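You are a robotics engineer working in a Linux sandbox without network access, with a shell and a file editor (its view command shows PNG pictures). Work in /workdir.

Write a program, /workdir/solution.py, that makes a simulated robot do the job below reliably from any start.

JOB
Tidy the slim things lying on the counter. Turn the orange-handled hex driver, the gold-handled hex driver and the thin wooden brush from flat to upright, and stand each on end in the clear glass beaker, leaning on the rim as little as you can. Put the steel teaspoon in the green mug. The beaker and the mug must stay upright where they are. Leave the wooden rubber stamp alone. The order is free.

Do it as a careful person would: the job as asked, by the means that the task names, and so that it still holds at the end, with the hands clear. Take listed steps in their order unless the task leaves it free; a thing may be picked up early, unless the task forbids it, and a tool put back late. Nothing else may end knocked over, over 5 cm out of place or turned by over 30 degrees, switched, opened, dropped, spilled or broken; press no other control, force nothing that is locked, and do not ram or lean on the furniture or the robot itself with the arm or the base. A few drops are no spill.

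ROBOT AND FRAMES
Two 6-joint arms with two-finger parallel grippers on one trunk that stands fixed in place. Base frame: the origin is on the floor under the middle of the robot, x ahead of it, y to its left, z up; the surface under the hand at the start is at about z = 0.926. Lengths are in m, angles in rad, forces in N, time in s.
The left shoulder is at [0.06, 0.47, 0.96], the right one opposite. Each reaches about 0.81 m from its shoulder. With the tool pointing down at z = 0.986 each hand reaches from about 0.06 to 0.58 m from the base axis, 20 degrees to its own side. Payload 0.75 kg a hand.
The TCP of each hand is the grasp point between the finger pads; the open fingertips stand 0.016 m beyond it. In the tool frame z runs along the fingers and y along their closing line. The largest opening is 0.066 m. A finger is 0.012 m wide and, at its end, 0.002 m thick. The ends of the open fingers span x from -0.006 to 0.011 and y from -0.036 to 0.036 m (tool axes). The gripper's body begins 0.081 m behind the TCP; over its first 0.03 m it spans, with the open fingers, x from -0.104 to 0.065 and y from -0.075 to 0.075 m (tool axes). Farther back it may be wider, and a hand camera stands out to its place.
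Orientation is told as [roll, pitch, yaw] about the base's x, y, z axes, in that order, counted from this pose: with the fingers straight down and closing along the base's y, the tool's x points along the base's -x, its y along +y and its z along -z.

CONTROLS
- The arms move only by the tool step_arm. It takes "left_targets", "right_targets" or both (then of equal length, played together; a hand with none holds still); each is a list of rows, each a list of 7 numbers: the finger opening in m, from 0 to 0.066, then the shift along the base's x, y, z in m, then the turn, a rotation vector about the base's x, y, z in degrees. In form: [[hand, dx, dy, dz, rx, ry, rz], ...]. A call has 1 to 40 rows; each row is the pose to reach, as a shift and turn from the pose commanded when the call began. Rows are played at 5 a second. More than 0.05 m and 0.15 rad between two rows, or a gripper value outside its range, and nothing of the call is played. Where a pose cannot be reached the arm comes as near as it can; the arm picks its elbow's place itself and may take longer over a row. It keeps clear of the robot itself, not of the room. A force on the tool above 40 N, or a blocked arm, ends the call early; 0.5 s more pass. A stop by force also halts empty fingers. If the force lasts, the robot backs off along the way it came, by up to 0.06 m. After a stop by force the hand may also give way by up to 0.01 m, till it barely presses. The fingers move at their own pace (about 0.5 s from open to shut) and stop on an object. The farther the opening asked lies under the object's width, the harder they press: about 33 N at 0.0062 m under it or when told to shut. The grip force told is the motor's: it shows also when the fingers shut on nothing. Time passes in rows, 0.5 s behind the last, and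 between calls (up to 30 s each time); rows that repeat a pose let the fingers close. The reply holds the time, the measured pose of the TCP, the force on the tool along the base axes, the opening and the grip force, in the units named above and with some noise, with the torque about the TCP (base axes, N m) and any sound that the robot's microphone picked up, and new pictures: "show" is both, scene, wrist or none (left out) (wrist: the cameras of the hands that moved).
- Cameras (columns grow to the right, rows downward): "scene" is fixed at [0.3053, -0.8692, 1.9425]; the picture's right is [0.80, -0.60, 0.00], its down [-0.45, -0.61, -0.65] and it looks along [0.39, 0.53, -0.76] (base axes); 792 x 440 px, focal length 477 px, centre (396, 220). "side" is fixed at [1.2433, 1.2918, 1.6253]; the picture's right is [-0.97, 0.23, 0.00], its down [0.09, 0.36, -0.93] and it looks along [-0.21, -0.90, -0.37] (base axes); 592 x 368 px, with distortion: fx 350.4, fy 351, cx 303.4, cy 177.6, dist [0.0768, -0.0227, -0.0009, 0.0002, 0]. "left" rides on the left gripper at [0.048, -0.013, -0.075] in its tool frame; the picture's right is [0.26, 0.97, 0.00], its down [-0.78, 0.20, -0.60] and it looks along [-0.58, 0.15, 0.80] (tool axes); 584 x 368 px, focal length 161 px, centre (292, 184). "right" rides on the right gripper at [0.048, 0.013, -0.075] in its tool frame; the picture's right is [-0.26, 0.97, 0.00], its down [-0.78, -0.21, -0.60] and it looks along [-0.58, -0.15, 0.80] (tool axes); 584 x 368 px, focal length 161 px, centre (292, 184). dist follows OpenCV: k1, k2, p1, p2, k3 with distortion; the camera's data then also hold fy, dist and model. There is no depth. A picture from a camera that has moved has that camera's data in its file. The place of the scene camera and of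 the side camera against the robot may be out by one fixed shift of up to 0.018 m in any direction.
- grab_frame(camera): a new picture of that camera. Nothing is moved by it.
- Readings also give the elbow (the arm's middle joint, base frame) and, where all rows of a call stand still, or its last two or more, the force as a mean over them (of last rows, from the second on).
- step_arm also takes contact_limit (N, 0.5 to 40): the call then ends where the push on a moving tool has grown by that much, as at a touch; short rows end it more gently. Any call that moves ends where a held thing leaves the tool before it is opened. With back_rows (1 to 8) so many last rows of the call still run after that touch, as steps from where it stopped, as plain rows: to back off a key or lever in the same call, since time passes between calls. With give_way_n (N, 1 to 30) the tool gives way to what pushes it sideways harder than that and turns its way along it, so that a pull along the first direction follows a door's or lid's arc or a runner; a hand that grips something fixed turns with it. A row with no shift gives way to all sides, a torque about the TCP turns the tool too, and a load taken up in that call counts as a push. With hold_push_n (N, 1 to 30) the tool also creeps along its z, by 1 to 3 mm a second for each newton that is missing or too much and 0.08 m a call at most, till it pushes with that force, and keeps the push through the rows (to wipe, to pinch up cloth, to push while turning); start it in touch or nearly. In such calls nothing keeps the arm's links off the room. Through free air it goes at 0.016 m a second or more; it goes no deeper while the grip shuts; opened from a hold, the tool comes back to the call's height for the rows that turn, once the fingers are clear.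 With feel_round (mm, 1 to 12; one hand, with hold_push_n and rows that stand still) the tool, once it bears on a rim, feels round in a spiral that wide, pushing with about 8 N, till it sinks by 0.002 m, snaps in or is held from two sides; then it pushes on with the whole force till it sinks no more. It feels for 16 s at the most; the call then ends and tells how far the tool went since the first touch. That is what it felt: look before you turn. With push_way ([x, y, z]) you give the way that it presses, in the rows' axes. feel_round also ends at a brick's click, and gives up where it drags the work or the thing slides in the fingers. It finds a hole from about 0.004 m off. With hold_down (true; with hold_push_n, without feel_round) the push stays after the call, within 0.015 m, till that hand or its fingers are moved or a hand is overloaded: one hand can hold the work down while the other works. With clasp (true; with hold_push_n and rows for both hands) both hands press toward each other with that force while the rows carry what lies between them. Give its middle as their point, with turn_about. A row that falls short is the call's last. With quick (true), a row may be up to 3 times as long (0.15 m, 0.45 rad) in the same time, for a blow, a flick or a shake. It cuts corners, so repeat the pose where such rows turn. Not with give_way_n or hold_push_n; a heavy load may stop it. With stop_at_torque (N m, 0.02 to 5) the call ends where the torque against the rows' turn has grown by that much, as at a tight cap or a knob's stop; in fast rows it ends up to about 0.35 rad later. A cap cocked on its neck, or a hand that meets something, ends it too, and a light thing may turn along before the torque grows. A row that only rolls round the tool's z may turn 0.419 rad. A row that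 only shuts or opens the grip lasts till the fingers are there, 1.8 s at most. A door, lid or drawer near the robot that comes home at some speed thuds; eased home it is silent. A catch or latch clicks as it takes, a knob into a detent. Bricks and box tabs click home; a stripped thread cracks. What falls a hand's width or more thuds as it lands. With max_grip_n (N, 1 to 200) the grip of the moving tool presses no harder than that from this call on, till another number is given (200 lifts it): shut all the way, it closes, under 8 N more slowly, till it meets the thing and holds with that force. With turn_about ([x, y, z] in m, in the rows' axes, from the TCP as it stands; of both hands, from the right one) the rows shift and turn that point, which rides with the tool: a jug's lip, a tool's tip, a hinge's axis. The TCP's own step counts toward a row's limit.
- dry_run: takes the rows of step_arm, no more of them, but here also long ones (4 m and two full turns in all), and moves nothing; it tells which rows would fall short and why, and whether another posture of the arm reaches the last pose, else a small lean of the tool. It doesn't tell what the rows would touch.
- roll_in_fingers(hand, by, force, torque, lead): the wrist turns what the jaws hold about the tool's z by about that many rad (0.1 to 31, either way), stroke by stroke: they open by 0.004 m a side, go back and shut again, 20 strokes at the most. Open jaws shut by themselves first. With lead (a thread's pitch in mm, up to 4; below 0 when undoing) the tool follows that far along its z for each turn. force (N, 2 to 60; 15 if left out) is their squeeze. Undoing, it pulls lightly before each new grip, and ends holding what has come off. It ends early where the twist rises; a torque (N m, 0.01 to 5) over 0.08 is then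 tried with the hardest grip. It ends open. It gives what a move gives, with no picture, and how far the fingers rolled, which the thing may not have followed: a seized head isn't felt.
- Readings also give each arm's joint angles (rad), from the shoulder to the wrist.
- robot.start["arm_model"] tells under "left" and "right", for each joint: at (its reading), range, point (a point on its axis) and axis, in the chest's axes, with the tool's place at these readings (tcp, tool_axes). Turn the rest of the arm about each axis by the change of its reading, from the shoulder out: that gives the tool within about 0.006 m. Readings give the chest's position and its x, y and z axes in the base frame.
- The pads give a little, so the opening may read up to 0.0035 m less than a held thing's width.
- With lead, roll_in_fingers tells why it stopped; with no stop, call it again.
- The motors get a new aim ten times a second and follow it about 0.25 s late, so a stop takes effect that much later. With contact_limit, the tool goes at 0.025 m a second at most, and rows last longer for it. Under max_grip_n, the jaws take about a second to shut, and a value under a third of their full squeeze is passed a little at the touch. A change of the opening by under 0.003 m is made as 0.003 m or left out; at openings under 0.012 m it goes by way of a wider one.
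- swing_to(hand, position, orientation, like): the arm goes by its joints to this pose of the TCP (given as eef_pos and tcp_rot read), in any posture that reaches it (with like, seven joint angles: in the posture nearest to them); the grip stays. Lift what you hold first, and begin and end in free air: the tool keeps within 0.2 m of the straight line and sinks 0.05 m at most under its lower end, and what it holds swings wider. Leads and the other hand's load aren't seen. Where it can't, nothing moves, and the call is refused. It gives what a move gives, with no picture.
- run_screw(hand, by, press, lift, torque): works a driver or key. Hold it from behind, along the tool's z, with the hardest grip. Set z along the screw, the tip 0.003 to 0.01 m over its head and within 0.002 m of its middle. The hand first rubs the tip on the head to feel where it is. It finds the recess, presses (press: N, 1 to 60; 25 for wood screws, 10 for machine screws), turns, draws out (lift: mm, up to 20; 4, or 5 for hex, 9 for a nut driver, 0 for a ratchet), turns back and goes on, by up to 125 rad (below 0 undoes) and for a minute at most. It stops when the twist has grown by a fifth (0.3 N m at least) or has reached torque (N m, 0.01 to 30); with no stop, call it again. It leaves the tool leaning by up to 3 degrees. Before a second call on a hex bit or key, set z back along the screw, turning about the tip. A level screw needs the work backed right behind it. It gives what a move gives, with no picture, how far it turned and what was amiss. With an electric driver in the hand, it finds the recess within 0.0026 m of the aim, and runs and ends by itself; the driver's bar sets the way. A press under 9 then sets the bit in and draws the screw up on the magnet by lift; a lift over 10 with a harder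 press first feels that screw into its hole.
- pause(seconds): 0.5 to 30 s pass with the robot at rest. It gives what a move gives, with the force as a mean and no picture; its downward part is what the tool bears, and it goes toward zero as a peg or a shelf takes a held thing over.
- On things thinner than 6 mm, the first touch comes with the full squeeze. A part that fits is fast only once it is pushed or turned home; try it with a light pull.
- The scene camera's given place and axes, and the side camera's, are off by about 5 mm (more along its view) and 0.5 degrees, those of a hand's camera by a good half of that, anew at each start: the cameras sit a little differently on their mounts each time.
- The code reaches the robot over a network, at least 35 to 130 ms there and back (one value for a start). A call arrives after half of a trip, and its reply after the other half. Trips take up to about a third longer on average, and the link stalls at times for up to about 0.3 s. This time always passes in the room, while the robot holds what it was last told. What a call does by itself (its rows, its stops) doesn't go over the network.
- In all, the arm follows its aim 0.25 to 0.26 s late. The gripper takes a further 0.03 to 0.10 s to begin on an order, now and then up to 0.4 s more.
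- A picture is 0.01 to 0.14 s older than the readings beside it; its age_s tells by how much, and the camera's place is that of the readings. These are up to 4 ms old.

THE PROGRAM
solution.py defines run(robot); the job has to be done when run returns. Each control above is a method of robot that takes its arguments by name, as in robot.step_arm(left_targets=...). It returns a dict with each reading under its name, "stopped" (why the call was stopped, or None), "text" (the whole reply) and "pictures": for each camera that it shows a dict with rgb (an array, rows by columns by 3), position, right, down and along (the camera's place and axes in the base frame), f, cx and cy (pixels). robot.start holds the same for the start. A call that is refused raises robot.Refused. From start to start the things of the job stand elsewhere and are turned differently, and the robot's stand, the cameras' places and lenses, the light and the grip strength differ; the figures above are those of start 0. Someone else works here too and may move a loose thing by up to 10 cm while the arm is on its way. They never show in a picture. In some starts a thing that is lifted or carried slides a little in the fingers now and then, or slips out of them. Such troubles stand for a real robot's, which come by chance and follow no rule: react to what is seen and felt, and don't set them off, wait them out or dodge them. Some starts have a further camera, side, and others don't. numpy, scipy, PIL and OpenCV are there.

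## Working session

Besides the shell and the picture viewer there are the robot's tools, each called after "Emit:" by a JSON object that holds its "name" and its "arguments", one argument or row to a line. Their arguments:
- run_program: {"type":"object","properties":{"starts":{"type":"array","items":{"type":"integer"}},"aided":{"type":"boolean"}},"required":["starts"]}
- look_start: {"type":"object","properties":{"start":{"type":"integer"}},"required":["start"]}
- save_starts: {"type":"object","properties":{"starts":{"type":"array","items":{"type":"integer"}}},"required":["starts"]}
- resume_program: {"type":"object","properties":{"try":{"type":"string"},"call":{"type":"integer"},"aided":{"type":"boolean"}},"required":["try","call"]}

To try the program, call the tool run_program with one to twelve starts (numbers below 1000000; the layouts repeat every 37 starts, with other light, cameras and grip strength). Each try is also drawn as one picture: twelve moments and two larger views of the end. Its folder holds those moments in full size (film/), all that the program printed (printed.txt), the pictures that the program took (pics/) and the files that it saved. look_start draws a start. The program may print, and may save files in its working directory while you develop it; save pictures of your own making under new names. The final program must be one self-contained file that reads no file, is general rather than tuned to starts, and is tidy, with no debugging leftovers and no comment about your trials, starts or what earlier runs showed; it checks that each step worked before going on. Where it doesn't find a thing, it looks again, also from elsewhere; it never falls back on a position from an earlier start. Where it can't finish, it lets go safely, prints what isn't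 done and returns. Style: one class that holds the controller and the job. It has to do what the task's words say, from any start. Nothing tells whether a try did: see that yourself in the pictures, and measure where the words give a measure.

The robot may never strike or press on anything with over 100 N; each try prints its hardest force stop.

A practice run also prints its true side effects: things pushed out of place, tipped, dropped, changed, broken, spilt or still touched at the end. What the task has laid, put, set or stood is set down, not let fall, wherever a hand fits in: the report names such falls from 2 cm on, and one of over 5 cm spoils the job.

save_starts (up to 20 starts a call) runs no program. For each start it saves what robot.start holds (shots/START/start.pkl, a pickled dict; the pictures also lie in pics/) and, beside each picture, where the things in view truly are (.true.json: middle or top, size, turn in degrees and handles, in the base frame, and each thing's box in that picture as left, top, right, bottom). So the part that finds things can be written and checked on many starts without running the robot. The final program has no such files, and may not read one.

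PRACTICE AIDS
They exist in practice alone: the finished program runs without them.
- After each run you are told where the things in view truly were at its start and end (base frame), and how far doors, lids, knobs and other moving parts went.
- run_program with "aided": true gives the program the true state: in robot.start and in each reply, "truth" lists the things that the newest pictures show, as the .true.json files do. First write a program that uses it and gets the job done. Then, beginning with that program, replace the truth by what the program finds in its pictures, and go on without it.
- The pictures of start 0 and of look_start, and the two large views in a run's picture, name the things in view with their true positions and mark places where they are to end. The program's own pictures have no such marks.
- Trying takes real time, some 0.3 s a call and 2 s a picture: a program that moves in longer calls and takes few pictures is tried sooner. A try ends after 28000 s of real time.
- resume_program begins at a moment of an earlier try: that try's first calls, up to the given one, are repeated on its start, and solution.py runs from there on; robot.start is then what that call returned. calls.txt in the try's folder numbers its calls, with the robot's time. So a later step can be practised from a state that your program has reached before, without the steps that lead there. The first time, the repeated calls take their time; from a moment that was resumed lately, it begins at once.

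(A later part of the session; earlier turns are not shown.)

```bash
cd /workdir; cat src/f_job.py; cat dev/rec.py; cat dev/rp.py
```

```text
    # Keeping track of things

    def is_gone(self, thing, views):
        """Whether close views show a thing's place on the counter, but not the thing."""
        close = [self.unblocked(view, [thing.name]) for view in views
                 if np.linalg.norm(view.camera.eye - middle(thing)) < 0.4]
        if not close:
            return False
        spread = np.array([0.002, 0.002, 0, 0, 0, 0.02])
        _, like, seen = climb(close, thing.shape, thing.pose[None], spread,
                              thing.shape.length / 2, self.random)
        return like < 0.25 and seen > 0.7

    def refresh(self, views):
        """Check that the things in close view are where they were, and follow any that moved."""
        for thing in self.things.values():
            if thing.state == at_rest(thing.shape) and self.is_gone(thing, views):
                if not self.locate(thing, views, LARGEST_MOVE):
                    thing.state = 'lost'

    def confirm(self, hand, thing, radius=LARGEST_MOVE):
        """Look at a lying thing under a hand, and check that it is still there."""
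        expected, views = tips(thing), [self.snapshot(hand)]
        if not self.locate(thing, views, radius) or displacement(thing, expected) > 0.02:
            thing.state = 'lost'
            raise RuntimeError('it is not where it was')
        return views

    def search(self, thing):
        """Look for a lost thing on the counter from ever new sides, first around its last place.

        Two views have to show enough of it at the same place; otherwise it is missing.
        """
        def around(centre, radius):
            return 0.02 + np.exp(-dot(*[(WORK_AREA - centre)[:, :2]] * 2) / radius ** 2)

        last, views, sightings = thing.pose, [], []
        targets, enough = WORK_AREA + thing.shape.seed[1][2] * Z, 0.45 if thing.shape.round else 0.7
        weights = around(whereabouts(thing), 0.15)
        for look in range(8):
            aim = WORK_AREA[np.argmax(weights)]
            hand = min(OTHER, key=lambda hand: np.linalg.norm(aim - SHOULDER[hand]))
            self.rest(OTHER[hand])
            weights = self.scan(hand, targets, weights, views, 0.25)
            if self.locate(thing, views[-1:], np.inf if last is None else 0.15 + 0.05 * look):
                if likeness(views[-1:], thing.shape, thing.pose)[1] > enough:
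                    if any(displacement(thing, sighting) < 0.02 for sighting in sightings):
                        return
                    sightings.append(tips(thing))
                    weights = around(middle(thing), 0.1)
                self.settle(thing, last)
                thing.state = 'lost'
        thing.state = 'missing'

    def review(self, rod):
        """Look into the beaker from new sides for a lost rod; whether it stands there."""
        views = []
        for hand in [*OTHER, *OTHER]:
            self.rest(OTHER[hand])
            self.watch(hand, self.things['beaker'], rod.pose[None], level(2.0 * len(views)))
            views.append(self.snapshot(hand))
            if len(views) > 1 and self.inspect(rod, views):
                return True
        return False

    def measure(self, hand, views):
        """Find how the load sits in the fingers; its likeness if it is seen there."""
        load, tool = self.arms[hand].load, frame(*self.tool(hand))
        thing, expected, pivot = load.thing, tool @ load.held, load.pinch.along
        views = [self.unblocked(view, [thing.name], expected[:3, 3]) for view in views]
        spread = np.array([0.004, 0.001, 0.002, 0, 0.05, 0.015])

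        def suggest():
            slides = self.random.normal(0, [3, 1, 1, 0, 5, 1], (1500, 6)) * spread
            return nudged(expected, slides * np.linspace(0, 1, 1500)[:, None], pivot)

        pose, like = identify(views, thing.shape, expected, suggest, spread, pivot,
                              thing.shape.loyalty, self.random)
        thing.pose = pose if like else expected
        load.held = np.linalg.inv(tool) @ thing.pose
        return like

    def inspect(self, thing, views):
        """Find how a rod stands in its vessel; its likeness if it is seen there."""
        shape, vessel = thing.shape, self.things[thing.shape.vessel]
        views = [self.unblocked(view, [thing.name], middle(vessel)) for view in views]

        def suggest(count=4000):
            feet, tops = (radius * np.sqrt(self.random.random((count, 1)))
                          * level(self.random.uniform(0, 2 * np.pi, count))
                          for radius in (0.025, 0.035))
            axis = unit(tops - feet + (RIM_HEIGHT - vessel.shape.floor) * Z)
            poses = self.upright(thing, feet, self.random.uniform(0, 2 * np.pi, count))
            tilts = turn(unit(np.cross(Z, axis)), np.arccos(axis[:, 2]))
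            return frame(poses[:, :3, 3], tilts @ poses[:, :3, :3])

        spread = np.array([0.0005, 0.002, 0.002, 0, 0.03, 0.03])
        pose, like = identify(views, shape, thing.pose, suggest, spread, shape.length / 3, 1.4,
                              self.random)
        if like:
            thing.pose, thing.state = pose, 'standing'
        return like

    # Handling things

    def move_tool(self, hand, tool, **manner):
        self.glide(hand, tool[:3, 3], tool[:3, :3], **manner)

    def approach(self, hand, tool):
        """Travel to a tool pose, which is the way out again of the close work that follows."""
        joints = self.solve(hand, tool[:3, 3], tool[:3, :3])
        self.arms[hand].tried.append(joints)
        self.travel(hand, joints)
        self.arms[hand].exit = tool

    def withdraw(self, hand):
        """Leave close work for free air; empty fingers open a little first."""
        arm = self.arms[hand]
        if arm.exit is not None:
            if not arm.load and arm.opening == SHUT:
                self.grip(hand, max(self.width(hand) + LET_GO, AJAR))
            self.move_tool(hand, arm.exit, step=0.006)
            arm.exit = None

    def pick(self, hand, thing, pinch):
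        """Pinch a lying thing, looking again on the way down, and lift it."""
        arm = self.arms[hand]
        self.grip(hand, max(pinch.opening, OPEN))
        self.approach(hand, drawn_back(thing.pose @ pinch.tool, STAND_OFF))
        self.refresh(self.confirm(hand, thing))
        self.move_tool(hand, drawn_back(thing.pose @ pinch.tool, 0.02), settle=True)
        self.confirm(hand, thing, 0)
        tool = thing.pose @ pinch.tool
        self.grip(hand, pinch.opening)
        self.move_tool(hand, drawn_back(tool, 0.004), settle=True)
        self.glide(hand, tool[:3, 3] - 0.003 * Z, tool[:3, :3], step=0.003, settle=True)
        self.grip(hand, SHUT)
        if not pinch.width / 4 < self.width(hand) < pinch.width + 0.004:
            raise RuntimeError('the fingers missed it')
        arm.load = Record(thing=thing, origin=thing.pose, pinch=pinch, held=pinch.held,
                          width=self.width(hand))
        thing.state, arm.exit = 'held', lifted(tool)
        self.withdraw(hand)

    def rake(self, thing):
        """Draw a thing that is beyond a pinch's reach nearer with the fingertips, if possible."""
        stroke = min((self.stroke(hand, thing) for hand in OTHER), key=lambda stroke: stroke.cost)
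        hand, (above, down, drawn) = stroke.hand, stroke.tools
        if stroke.cost == np.inf or np.linalg.norm(middle(thing) - SHOULDER[hand]) < 0.62:
            return False
        self.rest(OTHER[hand])
        self.grip(hand, AJAR)
        self.approach(hand, drawn_back(above, STAND_OFF))
        self.refresh(self.confirm(hand, thing))
        thing.state = 'lost'
        self.move_tool(hand, above)
        self.move_tool(hand, down, step=0.004, settle=True)
        self.arms[hand].exit = lifted(drawn)
        self.move_tool(hand, drawn, step=0.004)
        thing.pose = shifted(thing.pose, (drawn - down)[:3, 3] * [0.5, 0.5, 0])
        self.withdraw(hand)
        return True

    def let_go(self, hand, state):
        """Open the fingers a little and draw them back."""
        self.ease(hand)
        arm, tool = self.arms[hand], frame(*self.tool(hand))
        arm.load.thing.pose, arm.load.thing.state = tool @ arm.load.held, state
        arm.load, arm.exit = None, drawn_back(tool, STAND_OFF)
        self.withdraw(hand)

    def lay(self, hand):
        """Lay the load on the counter where it can best be taken on, or else where it was.

        If it has tipped in the fingers, the hand comes in higher and the counter turns it back.
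        """
        load = self.arms[hand].load
        thing, berths = load.thing, np.r_[self.berths(load.thing), [load.origin]]
        tools, costs = self.laying(hand, thing, load.pinch, berths)
        if self.things[thing.shape.vessel].state == 'standing':
            costs += np.minimum(self.onward_costs(thing, berths), 50)
        best = np.argmin(costs) if costs.min() < np.inf else -1
        bulk = placed(berths[best], thing.shape.bulk[:, :3]), thing.shape.bulk[:, 3]
        needed = min(self.gaps(*bulk).min() - 0.003, 0.008)
        lowest = placed(tools[best] @ load.held, thing.shape.bulk[:, :3])[:, 2].min()
        self.approach(hand, shifted(lifted(tools[best]), max(COUNTER - lowest, 0) * Z))
        self.refresh([self.snapshot(hand)])
        if self.gaps(*bulk).min() < needed:
            raise RuntimeError('its place is taken')
        self.move_tool(hand, drawn_back(tools[best], 0.01), settle=True)
        self.move_tool(hand, tools[best], step=0.003, settle=True)
        self.let_go(hand, 'lying')
        thing.pose = berths[best]
        self.confirm(hand, thing)

    def watch(self, hand, vessel, poses, across):
        """Aim a hand's camera anew at a vessel and at a slim thing on its way into it.

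        It had best look along the way across, in which the other hand sees the least.
        """
        wall = np.concatenate([middle(vessel) + height * Z + RIM_RADIUS * RING[::3]
                               for height in vessel.shape.hoops])
        rods = placed(poses[::-1], np.outer([0.005, 0.04, 0.08, 0.15], X)).reshape(-1, 3)

        def merit(joints, rays, seen):
            sight = rays[:, :len(wall)].mean(axis=1)
            distance, sight = np.linalg.norm(sight, axis=-1), unit(sight)
            novelty = ramp(np.abs(joints - self.joints(hand)).max(axis=1), 0, 0.5)
            near = np.minimum(1, 0.22 / distance) * ramp(distance, 0.12, 0.2)
            aimed = (0.5 + np.abs(sight @ across)) * ramp(-sight[:, 2], 0.25, 0.6)
            return seen.mean(axis=1) ** 3 * near * aimed * novelty

        self.travel(hand, self.viewpoint(hand, np.r_[wall, rods], merit, [vessel.name], 25,
                                         len(wall) + 3))

    def look_in(self, hand, radius):
        """See the load and its vessel with both hands' cameras; whether both show.

        What does not show is taken to be as it was. The spoon mirrors what is around it,
        so it is only measured against the counter, and does not have to show.
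        """
        load = self.arms[hand].load
        thing, vessel = load.thing, self.things[load.thing.shape.vessel]
        views = [self.snapshot(OTHER[hand]), self.snapshot(hand)]
        found = any(self.locate(vessel, some, radius) for some in (views, views[:1]))
        if not found and self.is_gone(vessel, views[:1]):
            vessel.state = 'lost'
            raise RuntimeError(f'the {vessel.name} is not where it was')
        if thing.name in RODS:
            return self.measure(hand, views) and found
        thing.pose = frame(*self.tool(hand)) @ load.held
        if not self.over_vessel(thing):
            self.measure(hand, views[:1])
        return found

    def come_beside(self, hand):
        """Turn the load upright beside its vessel, in the other hand's view; give the way in."""
        arm, load, seen = self.arms[hand], self.arms[hand].load, False
        thing, vessel = load.thing, self.things[load.thing.shape.vessel]
        for _ in range(5):
            way = self.way_in(hand, thing, load.held, self.spot(thing, hand))
            if way.cost == np.inf:
                raise RuntimeError(f'no way into the {vessel.name}')
            joints = self.solve(hand, way.tools[:, :3, 3], way.tools[:, :3, :3])
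            offset = np.linalg.norm(way.tools[0, :3, 3] - self.tool(hand)[0])
            if offset > 0.032 or np.abs(joints[0] - self.joints(hand)).max() > 0.4:
                self.travel(hand, joints[0])
            elif seen:
                return way
            arm.booked = list(joints[[1, 3, 2]])
            self.watch(OTHER[hand], vessel, way.tools[:3] @ load.held, way.tools[2, :3, 1])
            arm.booked = []
            seen = self.look_in(hand, LARGEST_MOVE)
        raise RuntimeError(f'it does not show beside the {vessel.name}')

    def lower(self, hand, way, height):
        """Move the load to where it is upright at a height over its spot, and look at it there.

        Gives how far it is off, as a share of the tolerance.
        """
        arm, load = self.arms[hand], self.arms[hand].load
        thing, vessel = load.thing, self.things[load.thing.shape.vessel]
        tool = self.upright(thing, way.spot + height * Z, way.spin) @ np.linalg.inv(load.held)
        if self.clearance(hand, self.solve(hand, tool[:3, 3], tool[:3, :3]), load.width) < -0.004:
            raise RuntimeError('it has slid too far in the fingers')
        outside = height > RIM_HEIGHT - vessel.shape.floor
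        if outside:
            arm.exit = tool
        self.move_tool(hand, tool, step=0.006, settle=height > 0.01)
        self.look_in(hand, LARGEST_MOVE if outside else 0)
        if np.linalg.norm(middle(vessel) - way.vessel_place) > 0.015:
            raise RuntimeError(f'the {vessel.name} has been moved')
        miss = thing.pose[:3, 3] - self.upright(thing, way.spot + max(height, 0) * Z, 0)[:3, 3]
        return max(np.linalg.norm(miss[:2]) / 0.0027, miss[2] / 0.006, lean(thing) / 0.028)

    def line_up(self, hand, way, height, slack=1.0):
        """Bring the load upright over its spot at a height, correcting by sight."""
        if not any(self.lower(hand, way, height) < slack * share for share in (1, 1.2, 1.5, 2)):
            raise RuntimeError('it cannot be lined up')

    def stand_rod(self, hand):
        """Set the held rod on its end in the beaker, let go and see how the rods stand."""
        rod, way = self.arms[hand].load.thing, self.come_beside(hand)
        self.line_up(hand, way, RIM_HEIGHT + OVER_RIM - SHAPES['beaker'].floor)
        self.line_up(hand, way, 0.055)
        for tolerance in (1.4, 1.8, np.inf):
            self.line_up(hand, way, 0.014)
            if self.lower(hand, way, -PRESS) < tolerance:
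                break
        self.let_go(hand, 'standing')
        views = [self.snapshot(OTHER[hand]), self.snapshot(hand)]
        for other in map(self.things.get, RODS):
            if other.state == 'standing' and (other is rod or self.is_gone(other, views)):
                if not self.inspect(other, views):
                    other.state = 'lost'

    def put_spoon(self, hand):
        """Lower the held spoon to the mug's floor, let go and see that the mug is around it."""
        spoon, way = self.arms[hand].load.thing, self.come_beside(hand)
        self.line_up(hand, way, RIM_HEIGHT + OVER_RIM - SHAPES['mug'].floor, slack=2.5)
        self.line_up(hand, way, 0.002, slack=3)
        self.let_go(hand, 'lost')
        self.locate(self.things['mug'], [self.snapshot(OTHER[hand])], LARGEST_MOVE)
        if self.over_vessel(spoon):
            spoon.state = 'inside'

    # The job

    def recover(self):
        """Get both hands free and in free air, and learn where everything is."""
        for hand, arm in self.arms.items():
            arm.booked = []
            if self.has_slipped(hand):
                thing = arm.load.thing
                thing.pose, thing.state = frame(*self.tool(hand)) @ arm.load.held, 'lost'
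                arm.load = None
            self.withdraw(hand)
            if arm.load:
                self.rest(OTHER[hand])
                self.lay(hand)
        if not self.surveyed:
            self.survey()
        for thing in sorted(self.things.values(), key=lambda thing: thing.shape.length):
            if thing.state == 'lost':
                if not (thing.name in RODS and self.over_vessel(thing) and self.review(thing)):
                    self.search(thing)
            if thing.state == at_rest(thing.shape):
                self.footprints.extend(tips(thing)[:, :2])

    def advance(self, thing):
        """Rake a thing nearer, shift it or put it in its vessel; whether there was a way to."""
        if thing.state != 'lying' or self.things[thing.shape.vessel].state != 'standing':
            return False
        plan = self.plan(thing)
        if plan.cost == np.inf:
            return self.rake(thing)
        self.rest(OTHER[plan.hand])
        self.grip(OTHER[plan.hand], WIDE)
        self.pick(plan.hand, thing, plan.pinch)
        if plan.shift_first:
            self.lay(plan.hand)
        elif thing.name in RODS:
            self.stand_rod(plan.hand)
        else:
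            self.put_spoon(plan.hand)
        return True

    def persist(self, label, step, *arguments):
        """Repeat a step while it has more to do, recovering from setbacks on the way."""
        for _ in range(8):
            try:
                self.recover()
                if not step(*arguments):
                    return
            except (RuntimeError, self.robot.Refused) as setback:
                print(f'{label}: {setback}')

    def finish(self):
        for hand in OTHER:
            self.rest(hand)

    def undone(self):
        return [thing for thing in map(self.things.get, ORDER)
                if thing.state not in ('standing', 'inside')]

    def doubt(self):
        """Have all that is missing looked for again, and what is left to do, with its vessel."""
        left = [name for thing in self.undone() for name in (thing.name, thing.shape.vessel)]
        for thing in self.things.values():
            if thing.state == 'missing' or (thing.name in left and thing.state != 'held'):
                thing.state = 'lost'

    def work(self):
        """Do the job, going round again for what is left, and say what could not be done."""
        for rounds_left in (2, 1, 0):
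            for name in ORDER:
                self.persist(name, self.advance, self.things[name])
            if rounds_left and self.undone():
                self.doubt()
        self.persist('at the end', self.finish)
        for thing in self.undone():
            print(f'Not done: the {thing.name} is {thing.state}, not in the {thing.shape.vessel}.')


def run(robot):
    Tidier(robot).work()
"""development wrapper: logs calls, pictures and internal state"""
import pickle, copy, time, traceback, inspect, sys
import numpy as np
CAP=700; EXTRA=True
def wrap(ns, robot):
    T=ns['Tidier']; log=[]; calls=[]; clock={}; t00=time.time(); out=open('trace.txt','w')
    class Proxy:
        start=robot.start; Refused=robot.Refused
        def __getattr__(self,name):
            def call(**k):
                if len(calls)>=CAP: raise KeyError('cap')
                t0=time.time()
                try: r=getattr(robot,name)(**k); c=clock.setdefault(name,[0,0.]); c[0]+=1; c[1]+=time.time()-t0
                except Exception as e:
                    calls.append((name,k,None,str(e))); raise
                calls.append((name,k,r,None)); return r
            return call
    def note(*a): print(len(calls),*a,file=out,flush=True)
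    def state(s):
        return dict(arms={h:dict(error=a.error.copy(),shift=a.shift.copy(),load=None if not a.load else dict(name=a.load.thing.name,**{k:copy.deepcopy(v) for k,v in vars(a.load).items() if k!='thing'})) for h,a in s.arms.items()},
                    things={n:(t.state,None if t.pose is None else t.pose.copy()) for n,t in s.things.items()},reply={k:v for k,v in s.reply.items() if k!='pictures'})
    class D(T):
        def snapshot(s,hand):
            v=T.snapshot(s,hand); log.append(dict(kind='snap',call=len(calls)-1,hand=hand,where=[f.function for f in inspect.stack(0)[1:4]],**state(s))); v.index=len(log)-1; return v
        def glide(s,hand,tcp,axes=None,**k):
            T.glide(s,hand,tcp,axes,**k); p,R=s.tool(hand)
            note('glide',hand,tcp.round(3),'err',((p-tcp)*1e3).round(1),'' if axes is None else np.degrees(ns['rotation_vector'](R@axes.T)).round(1),'tipz %.1f'%((p+R@ns['FINGERTIP'])[2]*1e3-926),'F',s.reply[hand+'_wrist_force'])
        def grip(s,hand,o):
            T.grip(s,hand,o); p,R=s.tool(hand); note('grip',hand,round(o,4),s.width(hand),'tipz %.1f'%((p+R@ns['FINGERTIP'])[2]*1e3-926))
        def plan(s,thing):
            p=T.plan(s,thing)
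            if np.isfinite(p.cost):
                R=p.pinch.tool[:3,:3]; note('plan',thing.name,p.hand,'%.1f s%.0f p%.0f r%.0f'%(p.cost,p.pinch.along*1e3,np.degrees(np.arcsin(-R[0,2])),np.degrees(np.arctan2(R[1,2],-R[2,2]))),'flip'*int(R[0,0]>0),'shift'*p.shift_first)
            return p
    for fn in ('locate','measure','inspect'):
        def make(fn):
            def f(s,a,views,*r):
                ok=getattr(T,fn)(s,a,views,*r); t=s.arms[a].load.thing if fn=='measure' else a
                like=np.ravel(getattr(ns['identify'],'log',[]))
                log.append(dict(kind=fn,name=t.name,ok=ok,views=[v.index for v in views],like=like,args=r,**state(s)))
                extra=''
                if fn=='measure':
                    L=s.arms[a].load; g=np.linalg.inv(L.held)@np.r_[ns['FINGERTIP'],1]; extra='tip in thing %s pitch %.1f yaw %.1f'%((g[:3]*1e3).round(1),np.degrees(np.arcsin(-L.held[2,0])),np.degrees(L.held[1,0]))
                    V=s.things[t.shape.vessel]; extra+=' foot %s lean %s'%(((t.pose[:3,3]-V.pose[:3,3])*1e3).round(1),np.degrees(t.pose[:2,0]).round(1))
                elif fn=='inspect' and ok: extra='foot %s lean %s'%(((t.pose[:3,3]-s.things[t.shape.vessel].pose[:3,3])*1e3).round(1),np.degrees(t.pose[:2,0]).round(1))
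                elif t.pose is not None: extra='%s %s'%(t.pose[:3,3].round(4),t.pose[:3,0].round(3))
                note('#%d'%(len(log)-1),fn,t.name,bool(ok),np.round(like,2),extra); return ok
            return f
        setattr(D,fn,make(fn))
    ns['print']=lambda *a:(note('PRINT',*a),print(len(calls),str(' '.join(a))[:150]))
    import os
    if robot.start['time']>1 and os.path.exists('/workdir/dev/resume.txt'):
        name,idx=open('/workdir/dev/resume.txt').read().split(); P=pickle.load(open('/workdir/runs/%s/log.pkl'%name,'rb')); e=P['log'][int(idx)]
        Proxy.start=P['start']; s=D(Proxy()); s.reply=robot.start; s.surveyed=True
        for n,(st,p) in e['things'].items(): s.things[n].state=st; s.things[n].pose=p
        for h,a in e['arms'].items(): s.arms[h].error=a['error']; s.arms[h].shift=a['shift']; s.arms[h].opening=min(0.066,s.width(h))
        first=[x for x in P['log'] if x['kind']=='locate' and x['name']=='spoon' and len(x['views'])>10][0]
        s.footprints=[p for n,(st,q) in first['things'].items() if q is not None for p in ns['placed'](q,np.outer([0,ns['SHAPES'][n].length],[1,0,0]))[:,:2]]
    else: s=D(Proxy())
    try:
        s.work()
        if EXTRA and len(calls)<420:
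            old={n:s.things[n].pose.copy() for n in ('beaker','mug')}; note('EXTRA')
            for n in old: s.things[n].state='lost'
            s.persist('extra',s.finish); print('refound',[(n,s.things[n].state,((s.things[n].pose-p)[:2,3]*1e3).round(1).tolist()) for n,p in old.items()])
    except Exception as e: traceback.print_exc(file=out); print('CRASH',repr(e),traceback.extract_tb(e.__traceback__)[-1][1:3])
    finally:
        log.append(dict(kind='end',**state(s))); out.flush()
        print('leans',[(t.name[:3],t.state[:5],round(float(np.degrees(ns['lean'](t))),1)) for t in s.things.values() if t.shape.length and t.pose is not None])
        import resource; note('clock',{k:(v[0],round(v[1])) for k,v in clock.items()},'wall',round(time.time()-t00),'cpu',round(time.process_time()),'sim',s.reply['time'],'rss',resource.getrusage(0).ru_maxrss>>10,'began',time.strftime('%X',time.localtime(t00)))
        pickle.dump(dict(log=log,calls=calls,start=Proxy.start),open('log.pkl','wb'))
from off import *
np.set_printoptions(suppress=True,linewidth=200,legacy='1.25')
class Run:
    def __init__(r,name):
        r.dir=glob.glob(f'/workdir/runs/{name}*')[0]; D=pickle.load(open(r.dir+'/log.pkl','rb')); r.log,r.calls,r.start=D['log'],D['calls'],D['start']; r.s=Tidier(r)
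    def grab_frame(r,camera): return r.cur
    def restore(r,i):
        e=r.log[i]; s=r.s; s.reply=e['reply']; s.surveyed=True
        for n,(st,p) in e['things'].items(): s.things[n].state=st; s.things[n].pose=None if p is None else p.copy()
        s.footprints=[p for t in s.things.values() if t.pose is not None for p in placed(t.pose,np.outer([0,t.shape.length],X))[:,:2]]
        for h,a in e['arms'].items():
            A=s.arms[h]; A.error=a['error']; A.shift=a['shift']; L=a['load']; A.load=L and Record(thing=s.things[L['name']],**{k:v for k,v in L.items() if k!='name'})
        return s
    def view(r,i,cal=None):
        s=r.restore(i); e=r.log[i]; r.cur=r.calls[e['call']][2]
        if cal is not None:
            for h,a in r.log[cal]['arms'].items(): s.arms[h].error=a['error']; s.arms[h].shift=a['shift']
        v=s.snapshot(e['hand']); v.truth=r.cur.get('truth'); v.index=i; return v
    def case(r,i):
        "views of entry i and the state before it"
        V=[r.view(j,i) for j in r.log[i]['views']]; return r.restore(i-1),V
    def show(r,i,size=150,scale=3,pose=None,channel=None):
        e=r.log[i]; s,V=r.case(i); n=e['name']; pose=e['things'][n][1] if pose is None else pose
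        return [crop(v,n,pose,'#%d %s %s'%(i,e['kind'],np.round(e['like'],2)),size,scale,channel) for v in V]
def crop(v,n,pose,txt='',size=150,scale=3,channel=None):
    sh=SHAPES[n]; c=project(v.camera,placed(pose,(sh.length/2*X+(0 if sh.length else 0.05*Z))[None]))[0][0]
    w=Record(**vars(v))
    if channel is not None: w.rgb=np.repeat((np.nan_to_num(v.maps[channel],nan=0.3).clip(0,1)*255)[...,None],3,2).astype(np.uint8)
    else: w.rgb=np.where(np.isnan(v.maps[0])[...,None],v.rgb//2+[0,0,40],v.rgb).astype(np.uint8)
    im=draw(w,[(n,pose,'')],[trace(v,sh,pose,2.5)] if len(sh.bars) else [],scale)
    x,y=int(np.clip(c[0]-size/2,0,584-size))*scale,int(np.clip(c[1]-size/2,0,368-size))*scale
    im=im[y:y+size*scale,x:x+size*scale].copy(); cv2.putText(im,txt,(3,12),0,0.45,(0,255,255),1); return im
if __name__=='__main__':
    r=Run(sys.argv[1]); size=int(sys.argv[2]); ims=[im for i in sys.argv[3:] for im in r.show(int(i),size,max(1,450//size))]
    sheet(ims,'/workdir/dev/a.png',min(4,len(ims)))
```

```bash
cd /workdir; sed -n 278,371p src/c_motion.py; sed -n 1,30p src/d_look.py; ls runs/025_start92 runs/025_start92/film
```

```text
        along = np.r_[0, np.cumsum(rows)] * (1.5 if self.arms[hand].load else 1)
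        count = int(along[-1]) + 3
        speed = np.minimum(np.minimum(np.arange(count) + 1, count - np.arange(count)), 3)
        stations = np.cumsum(speed) / speed.sum() * along[-1]
        self.follow(hand, np.stack([np.interp(stations, along, column) for column in joints.T], 1))

    def glide(self, hand, tcp, axes=None, step=0.008, settle=False):
        """Move the tool along a straight line; to settle is to correct what is left of the way."""
        start, start_axes = self.tool(hand)
        swing = np.zeros(3) if axes is None else rotation_vector(axes @ start_axes.T)
        rows = int(max(np.linalg.norm(tcp - start) / step, np.linalg.norm(swing) / 0.05)) + 2
        share = np.linspace(0, 1, rows + 1)[1:, None]
        path = self.solve(hand, start + share * (tcp - start), twist(share * swing) @ start_axes)
        if joint_room(path).min() < -0.06 or np.abs(np.diff(path, axis=0)).max() > 0.4:
            raise RuntimeError(f'the {hand} arm cannot follow the line')
        self.follow(hand, path)
        if settle:
            self.follow(hand, path[-1:])

    def ease(self, hand):
        """Stop pressing on what the tool has met, so that it does not sink when it lets go."""
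        joints = self.joints(hand)
        rising, falling = friction_lag(joints)
        eased = np.clip(self.command(hand), joints - falling, joints - rising)
        self.play(hand, np.linspace(self.command(hand), eased, 4)[1:])

    def grip(self, hand, opening):
        self.arms[hand].opening = opening
        self.play(hand, self.command(hand)[None])

    def rest(self, hand):
        if np.abs(self.joints(hand) - REST).max() > 0.1:
            self.travel(hand, REST)

    # Choosing where to look from

    def finger_mask(self, hand, opening, grow):
        """The pixels of a hand's camera that its own fingers cover."""
        arm = self.arms[hand]
        mask = np.zeros(arm.size, np.uint8)
        for side in (1, -1):
            hull = (FINGER_HULL + [0, opening / 2, 0]) * [1, side, 1]
            pixels = project(arm.mount, hull - arm.shift)[0]
            for section in range(len(pixels) - 1):
                corners = pixels[section:section + 2].reshape(-1, 2).astype(np.int32)
                cv2.fillConvexPoly(mask, cv2.convexHull(corners), 1)
        mask[-25:] = 1
        return cv2.dilate(mask, np.ones((2 * grow + 1,) * 2, np.uint8)) > 0

    def covers(self, ignore=()):
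        """Spheres that cover what is on the counter and may hide other things."""
        parts = [np.c_[placed(thing.pose, thing.shape.cover[:, :3]), thing.shape.cover[:, 3]]
                 for thing in self.things.values()
                 if thing.state in ('lying', 'standing') and thing.name not in ignore]
        spheres = np.concatenate([np.zeros((0, 4)), *parts])
        return spheres[:, :3], spheres[:, 3]

    def viewpoint(self, hand, targets, merit, ignore=(), border=15, shielded=None):
        """Joint angles with the best merit(joints, rays, seen) for looking at the targets.

        Only so many of the first targets as are shielded can be hidden by things or the other arm.
        """
        hidden = self.finger_mask(hand, self.width(hand), border + 5)
        hidden[:border] = hidden[:, :border] = hidden[:, -border:] = True
        other = OTHER[hand]
        last = [self.joints(other), *self.arms[other].booked][-1]
        centres, radii = (np.concatenate(part) for part in
                          zip(self.covers(ignore), self.spheres(other, last, self.width(other))))
        bearing = heading(targets.mean(axis=0) - SHOULDER[hand])
        joints = self.random.uniform([bearing - 0.8, -0.7, 0.5, -2.0, 0.35, -2.7],
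                                     [bearing + 0.8, 1.1, 2.3, 2.0, 1.9, 2.7], (8000, 6))
        for spread in (0.25, 0.12, 0.05):
            joints = joints[(joint_room(joints) > 0.1) & ~overreached(joints)]
            joints = joints[self.frames(hand, joints)[0][:, 2] > COUNTER + 0.06]
            camera = self.camera(hand, joints[:, None])
            rays = targets - camera.eye
            seen = ~look_up(hidden, *project(camera, targets), True)
            best = np.argsort(-merit(joints, rays, seen))[:400]
            joints, rays, seen = joints[best], rays[best], seen[best]
            towards = centres - camera.eye[best]
            nearest = unit(rays[:, :shielded]) @ transposed(towards)
            missed = dot(towards, towards)[:, None] - nearest ** 2 > radii ** 2
            seen[:, :shielded] &= (missed | (nearest < 0)).all(axis=-1)
            height = self.frames(hand, joints)[0][:, 2] - COUNTER
            stretched, low = ramp(joints[:, 2], 0.9, 0.5), ramp(height, 0.14, 0.08)
            value = (1 - 0.3 * stretched) * (1 - 0.3 * low) * merit(joints, rays, seen)
            value -= 100 * ramp(self.free_room(hand, joints), 0.04, 0)
            joints = joints[np.argsort(-value)[:20]]
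            best = joints[0]
            nearby = np.repeat(joints, 60, axis=0)
            joints = np.r_[joints, nearby + self.random.normal(0, spread, nearby.shape)]
        if self.free_room(hand, best) < 0.025:
            raise RuntimeError(f'no room for the {hand} hand to look')
        return best

    # Seeing

    def snapshot(self, hand):
        """Take a picture with a hand's camera."""
        picture = self.robot.grab_frame(camera=hand)['pictures'][hand]
        joints, other = self.joints(hand), OTHER[hand]
        tcp, axes = forward(hand, joints)[:2]
        given = self.given_camera(picture)
        mount = Record(eye=axes.T @ (given.eye - tcp), axes=axes.T @ given.axes,
                       focal=given.focal, centre=given.centre)
        view = Record(hand=hand, joints=joints, mount=mount, rgb=picture['rgb'], marks={},
                      opening=self.width(hand),
                      other_arm=self.spheres(other, self.joints(other), self.width(other)))
        self.develop(view)
        return view

    def develop(self, view):
        """Work out a view's camera and its colour maps, which leave out the robot itself."""
        view.camera = self.camera(view.hand, view.joints, view.mount)
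        hidden = self.finger_mask(view.hand, view.opening, 4) | self.outline(view, *view.other_arm)
        hidden[[0, -1]] = hidden[:, [0, -1]] = True
        pixels = np.argwhere(~hidden)[::7]
        ground = back_project(view.camera, pixels[:, ::-1], COUNTER)
        work = np.linalg.norm((ground[:, :2] - CENTRE[:2]) * [1.5, 1], axis=1)
        nearest = np.argsort(np.nan_to_num(work, nan=9))[:max((work < 0.4).sum(), 800)]
        view.maps = colour_maps(view.rgb, tuple(pixels[nearest].T), hidden)
        plain = (view.maps[WARM] < 0.08) & (view.maps[STEEL] < 0.6) & ~hidden
        share = [cv2.blur(mask.astype(np.float32), (61, 61)) for mask in (plain, ~hidden)]
        view.near_plain = share[0] > 0.35 * share[1]
runs/025_start92:
calls.txt
film
film.png
log.pkl
pics
printed.txt
solution.py
trace.txt

runs/025_start92/film:
00_0s.png
01_28s.png
02_56s.png
03_92s.png
04_148s.png
05_187s.png
06_238s.png
07_295s.png
08_364s.png
09_454s.png
10_566s.png
11_676s.png
```

```bash
cd /workdir; sed -n '/plan gold/,/plan brush/p' runs/025_start87/trace.txt | cut -c1-220; echo ======; sed -n '/plan orange/,/plan gold/p' runs/025_start87/trace.txt | cut -c1-220
```

```text
126 plan gold driver left 1.7 s122 p7 r-7  
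131 grip right 0.066 0.066 tipz 277.7
132 grip left 0.026 0.0258 tipz 130.3
137 #93 locate gold driver True [] [0.5095 0.26   0.934 ] [0.643 0.766 0.   ]
139 glide left [0.589 0.361 0.964] err [-0.5 -1.5 -1.6] [-0.3 -0.  -0.2] tipz 19.7 F [19.0, -2.7, -0.9]
140 #95 locate gold driver True [] [0.51   0.2603 0.934 ] [0.643 0.766 0.   ]
141 grip left 0.0134 0.0138 tipz 20.6
143 glide left [0.59  0.359 0.948] err [ 0.4 -0.6 -1.6] [ 0.1  0.2 -0.1] tipz 4.0 F [-23.8, 3.7, -4.8]
145 glide left [0.59  0.358 0.941] err [0.4 0.9 2.8] [-0.1 -0.4  0. ] tipz 1.4 F [-7.7, 1.3, 3.3]
146 grip left 0.0 0.0025 tipz 0.9
147 glide left [0.59  0.361 0.989] err [ 1.  -0.6  0.9] [ 0.1 -0.4  0. ] tipz 47.2 F [-23.4, 3.1, -6.3]
157 #98 locate beaker True [] [0.6272 0.0603 0.926 ] [1. 0. 0.]
157 #99 measure gold driver True [] tip in thing [123.1  -0.5  -5.1] pitch 7.7 yaw 0.3 foot [-17.2  60.2 103.1] lean [0.2 0.2]
159 glide left [0.638 0.071 1.164] err [ 0.8 -0.4 -0.3] [ 0.1 -0.1  0. ] tipz 232.8 F [26.2, -10.9, 3.6]
161 #102 locate beaker True [] [0.6275 0.0605 0.926 ] [1. 0. 0.]
161 #103 measure gold driver True [] tip in thing [122.7  -0.8  -4.9] pitch 7.3 yaw 0.2 foot [ 17.2   1.3 110.2] lean [ 0.1 -0.5]
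163 glide left [0.638 0.071 1.113] err [-0.1 -0.6 -1.1] [-0.3  0.1 -0.1] tipz 180.6 F [-3.8, 0.6, 1.6]
165 #106 locate beaker False [] [0.6275 0.0605 0.926 ] [1. 0. 0.]
165 #107 locate beaker True [] [0.6332 0.0614 0.926 ] [1. 0. 0.]
165 #108 measure gold driver True [] tip in thing [120.7  -1.5  -5.8] pitch 8.6 yaw 0.4 foot [11.8 -2.6 59.8] lean [-0.5  1.5]
167 glide left [0.643 0.071 1.111] err [ 0.9  0.5 -1.4] [0.2 0.2 0.1] tipz 178.2 F [-22.8, 9.3, -2.9]
169 #111 locate beaker False [] [0.6332 0.0614 0.926 ] [1. 0. 0.]
169 #112 locate beaker True [] [0.6341 0.0625 0.926 ] [1. 0. 0.]
169 #113 measure gold driver True [] tip in thing [118.4  -1.1  -5.8] pitch 8.5 yaw 0.6 foot [15.4  0.5 59.8] lean [ 0.4 -0.2]
171 glide left [0.644 0.072 1.068] err [ 0.2  0.5 -3.8] [0.2 0.3 0.1] tipz 132.5 F [16.7, -9.0, -5.2]
173 #116 locate beaker False [] [0.6341 0.0625 0.926 ] [1. 0. 0.]
173 #117 locate beaker True [] [0.6361 0.0634 0.926 ] [1. 0. 0.]
173 #118 measure gold driver True [] tip in thing [117.4  -1.2  -5.8] pitch 8.7 yaw 0.4 foot [14.6  0.9 15.1] lean [ 0.  -0.1]
174 glide left [0.646 0.073 1.05 ] err [-0.3  0.4 10.6] [-0.8 -0.5  0.2] tipz 129.2 F [2.2, -2.2, 9.7]
176 #121 locate beaker False [] [0.6361 0.0634 0.926 ] [1. 0. 0.]
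176 #122 locate beaker True [] [0.6359 0.063  0.926 ] [1. 0. 0.]
176 #123 measure gold driver True [] tip in thing [117.6  -1.1  -5.7] pitch 9.1 yaw 0.6 foot [17.4 -1.1 11.5] lean [-0.5  1.3]
178 grip left 0.0148 0.0147 tipz 127.7
179 glide left [0.621 0.116 1.067] err [ 0.7 -0.1 -1.1] [ 0.2 -0.2  0.3] tipz 134.9 F [19.4, -10.4, -2.2]
181 #126 inspect orange driver True [] foot [ 17.3 -19.5   4.1] lean [-26.5   1.8]
181 #127 inspect gold driver True [] foot [16.8 -1.6 11.4] lean [-0.3  1.8]
181 plan brush right 6.5 s123 p-0 r-7 flip shift
======
44 plan orange driver left 2.8 s122 p-0 r15  
45 grip right 0.066 0.066 tipz 282.8
46 grip left 0.026 0.026 tipz 277.8
48 #25 locate orange driver True [] [0.4967 0.1783 0.934 ] [-0.109 -0.994  0.   ]
51 glide left [0.475 0.055 0.964] err [ 1.   0.2 -1. ] [0.1 0.  0.2] tipz 20.4 F [-12.0, 14.2, -3.6]
52 #27 locate orange driver True [] [0.4967 0.178  0.934 ] [-0.11  -0.994  0.   ]
53 grip left 0.0134 0.0131 tipz 19.8
55 glide left [0.479 0.054 0.948] err [-0.   0.2 -0.7] [ 0.1  0.1 -0.1] tipz 5.2 F [-0.3, 0.5, -6.6]
57 glide left [0.48  0.054 0.941] err [ 1.3 -1.3  4.1] [-0.1 -0.4 -0.3] tipz 3.1 F [-20.2, 21.8, 0.6]
58 grip left 0.0 0.0028 tipz 1.9
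59 glide left [0.475 0.055 0.989] err [-0.5 -0.   0.7] [-0.2  0.1 -0.1] tipz 47.0 F [-1.3, 1.9, -9.7]
76 #30 locate beaker True [] [0.626  0.0607 0.926 ] [1. 0. 0.]
76 #31 measure orange driver True [] tip in thing [121.4  -0.6  -4.8] pitch -1.0 yaw -0.2 foot [-74.   -9.5 105.1] lean [ 1.1 -0.5]
78 glide left [0.612 0.045 1.16 ] err [-0.2  1.   3. ] [-0.3 -0.1 -0. ] tipz 234.5 F [14.0, -14.8, -1.0]
80 #34 locate beaker True [] [0.6264 0.0609 0.926 ] [1. 0. 0.]
80 #35 measure orange driver True [] tip in thing [ 1.217e+02 -1.000e-01 -4.500e+00] pitch -0.9 yaw -0.4 foot [ -1.6 -16.4 112.8] lean [-0.3  0.2]
82 glide left [0.612 0.046 1.109] err [ 1.4  1.2 -4.6] [0.7 0.3 0.3] tipz 175.9 F [7.5, -7.9, -5.2]
84 #38 locate beaker True [] [0.6263 0.0603 0.926 ] [1. 0. 0.]
84 #39 measure orange driver True [] tip in thing [120.7  -0.   -4.2] pitch -0.9 yaw -0.1 foot [ -0.7 -13.8  55.3] lean [ 0.4 -0.4]
86 glide left [0.612 0.046 1.108] err [ 0.1 -0.6  1.8] [ 0.4 -0.1  0. ] tipz 181.5 F [2.7, -1.4, -6.9]
88 #42 locate beaker True [] [0.626  0.0608 0.926 ] [1. 0. 0.]
88 #43 measure orange driver True [] tip in thing [120.8  -0.4  -4.6] pitch -1.0 yaw -0.0 foot [ -1.7 -16.4  60.7] lean [ 0.  -0.3]
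90 glide left [0.612 0.046 1.067] err [-0.   0.8 -0.7] [-0.1  0.2 -0. ] tipz 138.0 F [17.9, -18.6, -3.2]
92 #46 locate beaker False [] [0.626  0.0608 0.926 ] [1. 0. 0.]
92 #47 locate beaker False [] [0.626  0.0608 0.926 ] [1. 0. 0.]
92 #48 measure orange driver True [] tip in thing [121.1  -1.1  -2.8] pitch 0.2 yaw 0.4 foot [  2.2 -16.6  16.9] lean [-1.   0.6]
94 glide left [0.61  0.045 1.068] err [-0.6 -0.8 -1.5] [-0.1  0.3 -0.2] tipz 137.5 F [18.6, -18.5, -2.7]
96 #51 locate beaker False [] [0.626  0.0608 0.926 ] [1. 0. 0.]
96 #52 locate beaker True [] [0.6258 0.0597 0.926 ] [1. 0. 0.]
96 #53 measure orange driver True [] tip in thing [119.9  -1.9  -2.3] pitch 0.6 yaw 0.8 foot [ -1.3 -16.6  17.5] lean [-0.1  0.6]
97 glide left [0.609 0.043 1.05 ] err [-0.9 -0.4  7.2] [-0.3 -0.7 -0.1] tipz 128.4 F [-0.6, 2.2, 9.6]
99 #56 locate beaker False [] [0.6258 0.0597 0.926 ] [1. 0. 0.]
99 #57 locate beaker False [] [0.6258 0.0597 0.926 ] [1. 0. 0.]
99 #58 measure orange driver True [] tip in thing [120.  -2.  -3.] pitch -1.6 yaw 1.3 foot [ -6.5 -17.8   8.5] lean [1.6 0.5]
101 glide left [0.61  0.043 1.067] err [0.3 0.5 0.1] [ 0.1 -0.1  0.2] tipz 138.1 F [3.6, -3.0, -6.9]
103 #61 locate beaker False [] [0.6258 0.0597 0.926 ] [1. 0. 0.]
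103 #62 locate beaker True [] [0.6257 0.0597 0.926 ] [1. 0. 0.]
103 #63 measure orange driver True [] tip in thing [119.8  -1.7  -1.6] pitch 0.7 yaw 1.2 foot [  4.9 -16.4  18.3] lean [-2.3  0. ]
105 glide left [0.609 0.044 1.067] err [0.7 0.5 2.2] [0.1 0.  0. ] tipz 140.0 F [-0.3, 2.4, -7.9]
107 #66 locate beaker False [] [0.6257 0.0597 0.926 ] [1. 0. 0.]
107 #67 locate beaker True [] [0.6257 0.0598 0.926 ] [1. 0. 0.]
107 #68 measure orange driver True [] tip in thing [121.4  -1.9  -1.2] pitch 1.0 yaw 0.9 foot [ -0.  -15.2  18.6] lean [-0.3 -0.3]
108 glide left [0.608 0.044 1.052] err [-0.4 -1.   6. ] [ 0.2 -0.8 -0.3] tipz 128.6 F [4.5, -4.3, 7.4]
110 #71 locate beaker False [] [0.6257 0.0598 0.926 ] [1. 0. 0.]
110 #72 locate beaker False [] [0.6257 0.0598 0.926 ] [1. 0. 0.]
110 #73 measure orange driver True [] tip in thing [118.8  -0.9  -3.9] pitch -3.1 yaw -0.1 foot [-11.4 -14.4  10.4] lean [ 3.1 -1.8]
112 glide left [0.611 0.044 1.065] err [-0.1  0.1 -1.7] [ 0.6 -0.1  0.1] tipz 135.1 F [12.0, -13.9, -4.1]
114 #76 locate beaker False [] [0.6257 0.0598 0.926 ] [1. 0. 0.]
114 #77 locate beaker True [] [0.6256 0.0589 0.926 ] [1. 0. 0.]
114 #78 measure orange driver True [] tip in thing [119.7  -2.   -2.4] pitch -1.5 yaw 0.2 foot [  3.6 -14.   15.4] lean [-1.7 -0.2]
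116 glide left [0.609 0.042 1.066] err [ 0.4 -0.1  0.9] [0.  0.4 0.1] tipz 138.5 F [6.0, -6.5, -6.0]
118 #81 locate beaker False [] [0.6256 0.0589 0.926 ] [1. 0. 0.]
118 #82 locate beaker True [] [0.6262 0.0594 0.926 ] [1. 0. 0.]
118 #83 measure orange driver True [] tip in thing [119.6  -1.3  -2.5] pitch -0.5 yaw 0.9 foot [ -1.1 -19.4  18.9] lean [-0.5  0.8]
119 glide left [0.61  0.044 1.049] err [-0.6 -0.7  8.7] [-0.6 -0.6 -0.2] tipz 129.5 F [2.6, -3.3, 8.3]
121 #86 locate beaker False [] [0.6262 0.0594 0.926 ] [1. 0. 0.]
121 #87 locate beaker False [] [0.6262 0.0594 0.926 ] [1. 0. 0.]
121 #88 measure orange driver True [] tip in thing [120.9  -1.6  -2.6] pitch -2.2 yaw 1.1 foot [ -4.6 -18.2   8.6] lean [1.1 0.7]
123 grip left 0.0148 0.0147 tipz 125.3
124 glide left [0.56  0.05  1.057] err [-0.1  0.4 -0.6] [-0.2  0.6  0.1] tipz 127.3 F [13.9, -17.6, -3.5]
126 #91 inspect orange driver True [] foot [ -7.3 -16.4   9. ] lean [-0.8  0.4]
126 plan gold driver left 1.7 s122 p7 r-7  
```

```bash
cd /workdir/dev; export OMP_NUM_THREADS=1; python rp.py 025_start87 150 102 103 107 108 112 113 117 118; cat ../runs/025_start87/printed.txt | tail -20
```

```text
301 spoon: it is not where it was
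refound [('beaker', 'standing', [-7.2, -1.2]), ('mug', 'standing', [-2.8, 0.4])]
leans [('ora', 'stand', 27.6), ('gol', 'stand', 1.8), ('bru', 'stand', 7.1), ('spo', 'insid', 0.7)]
```

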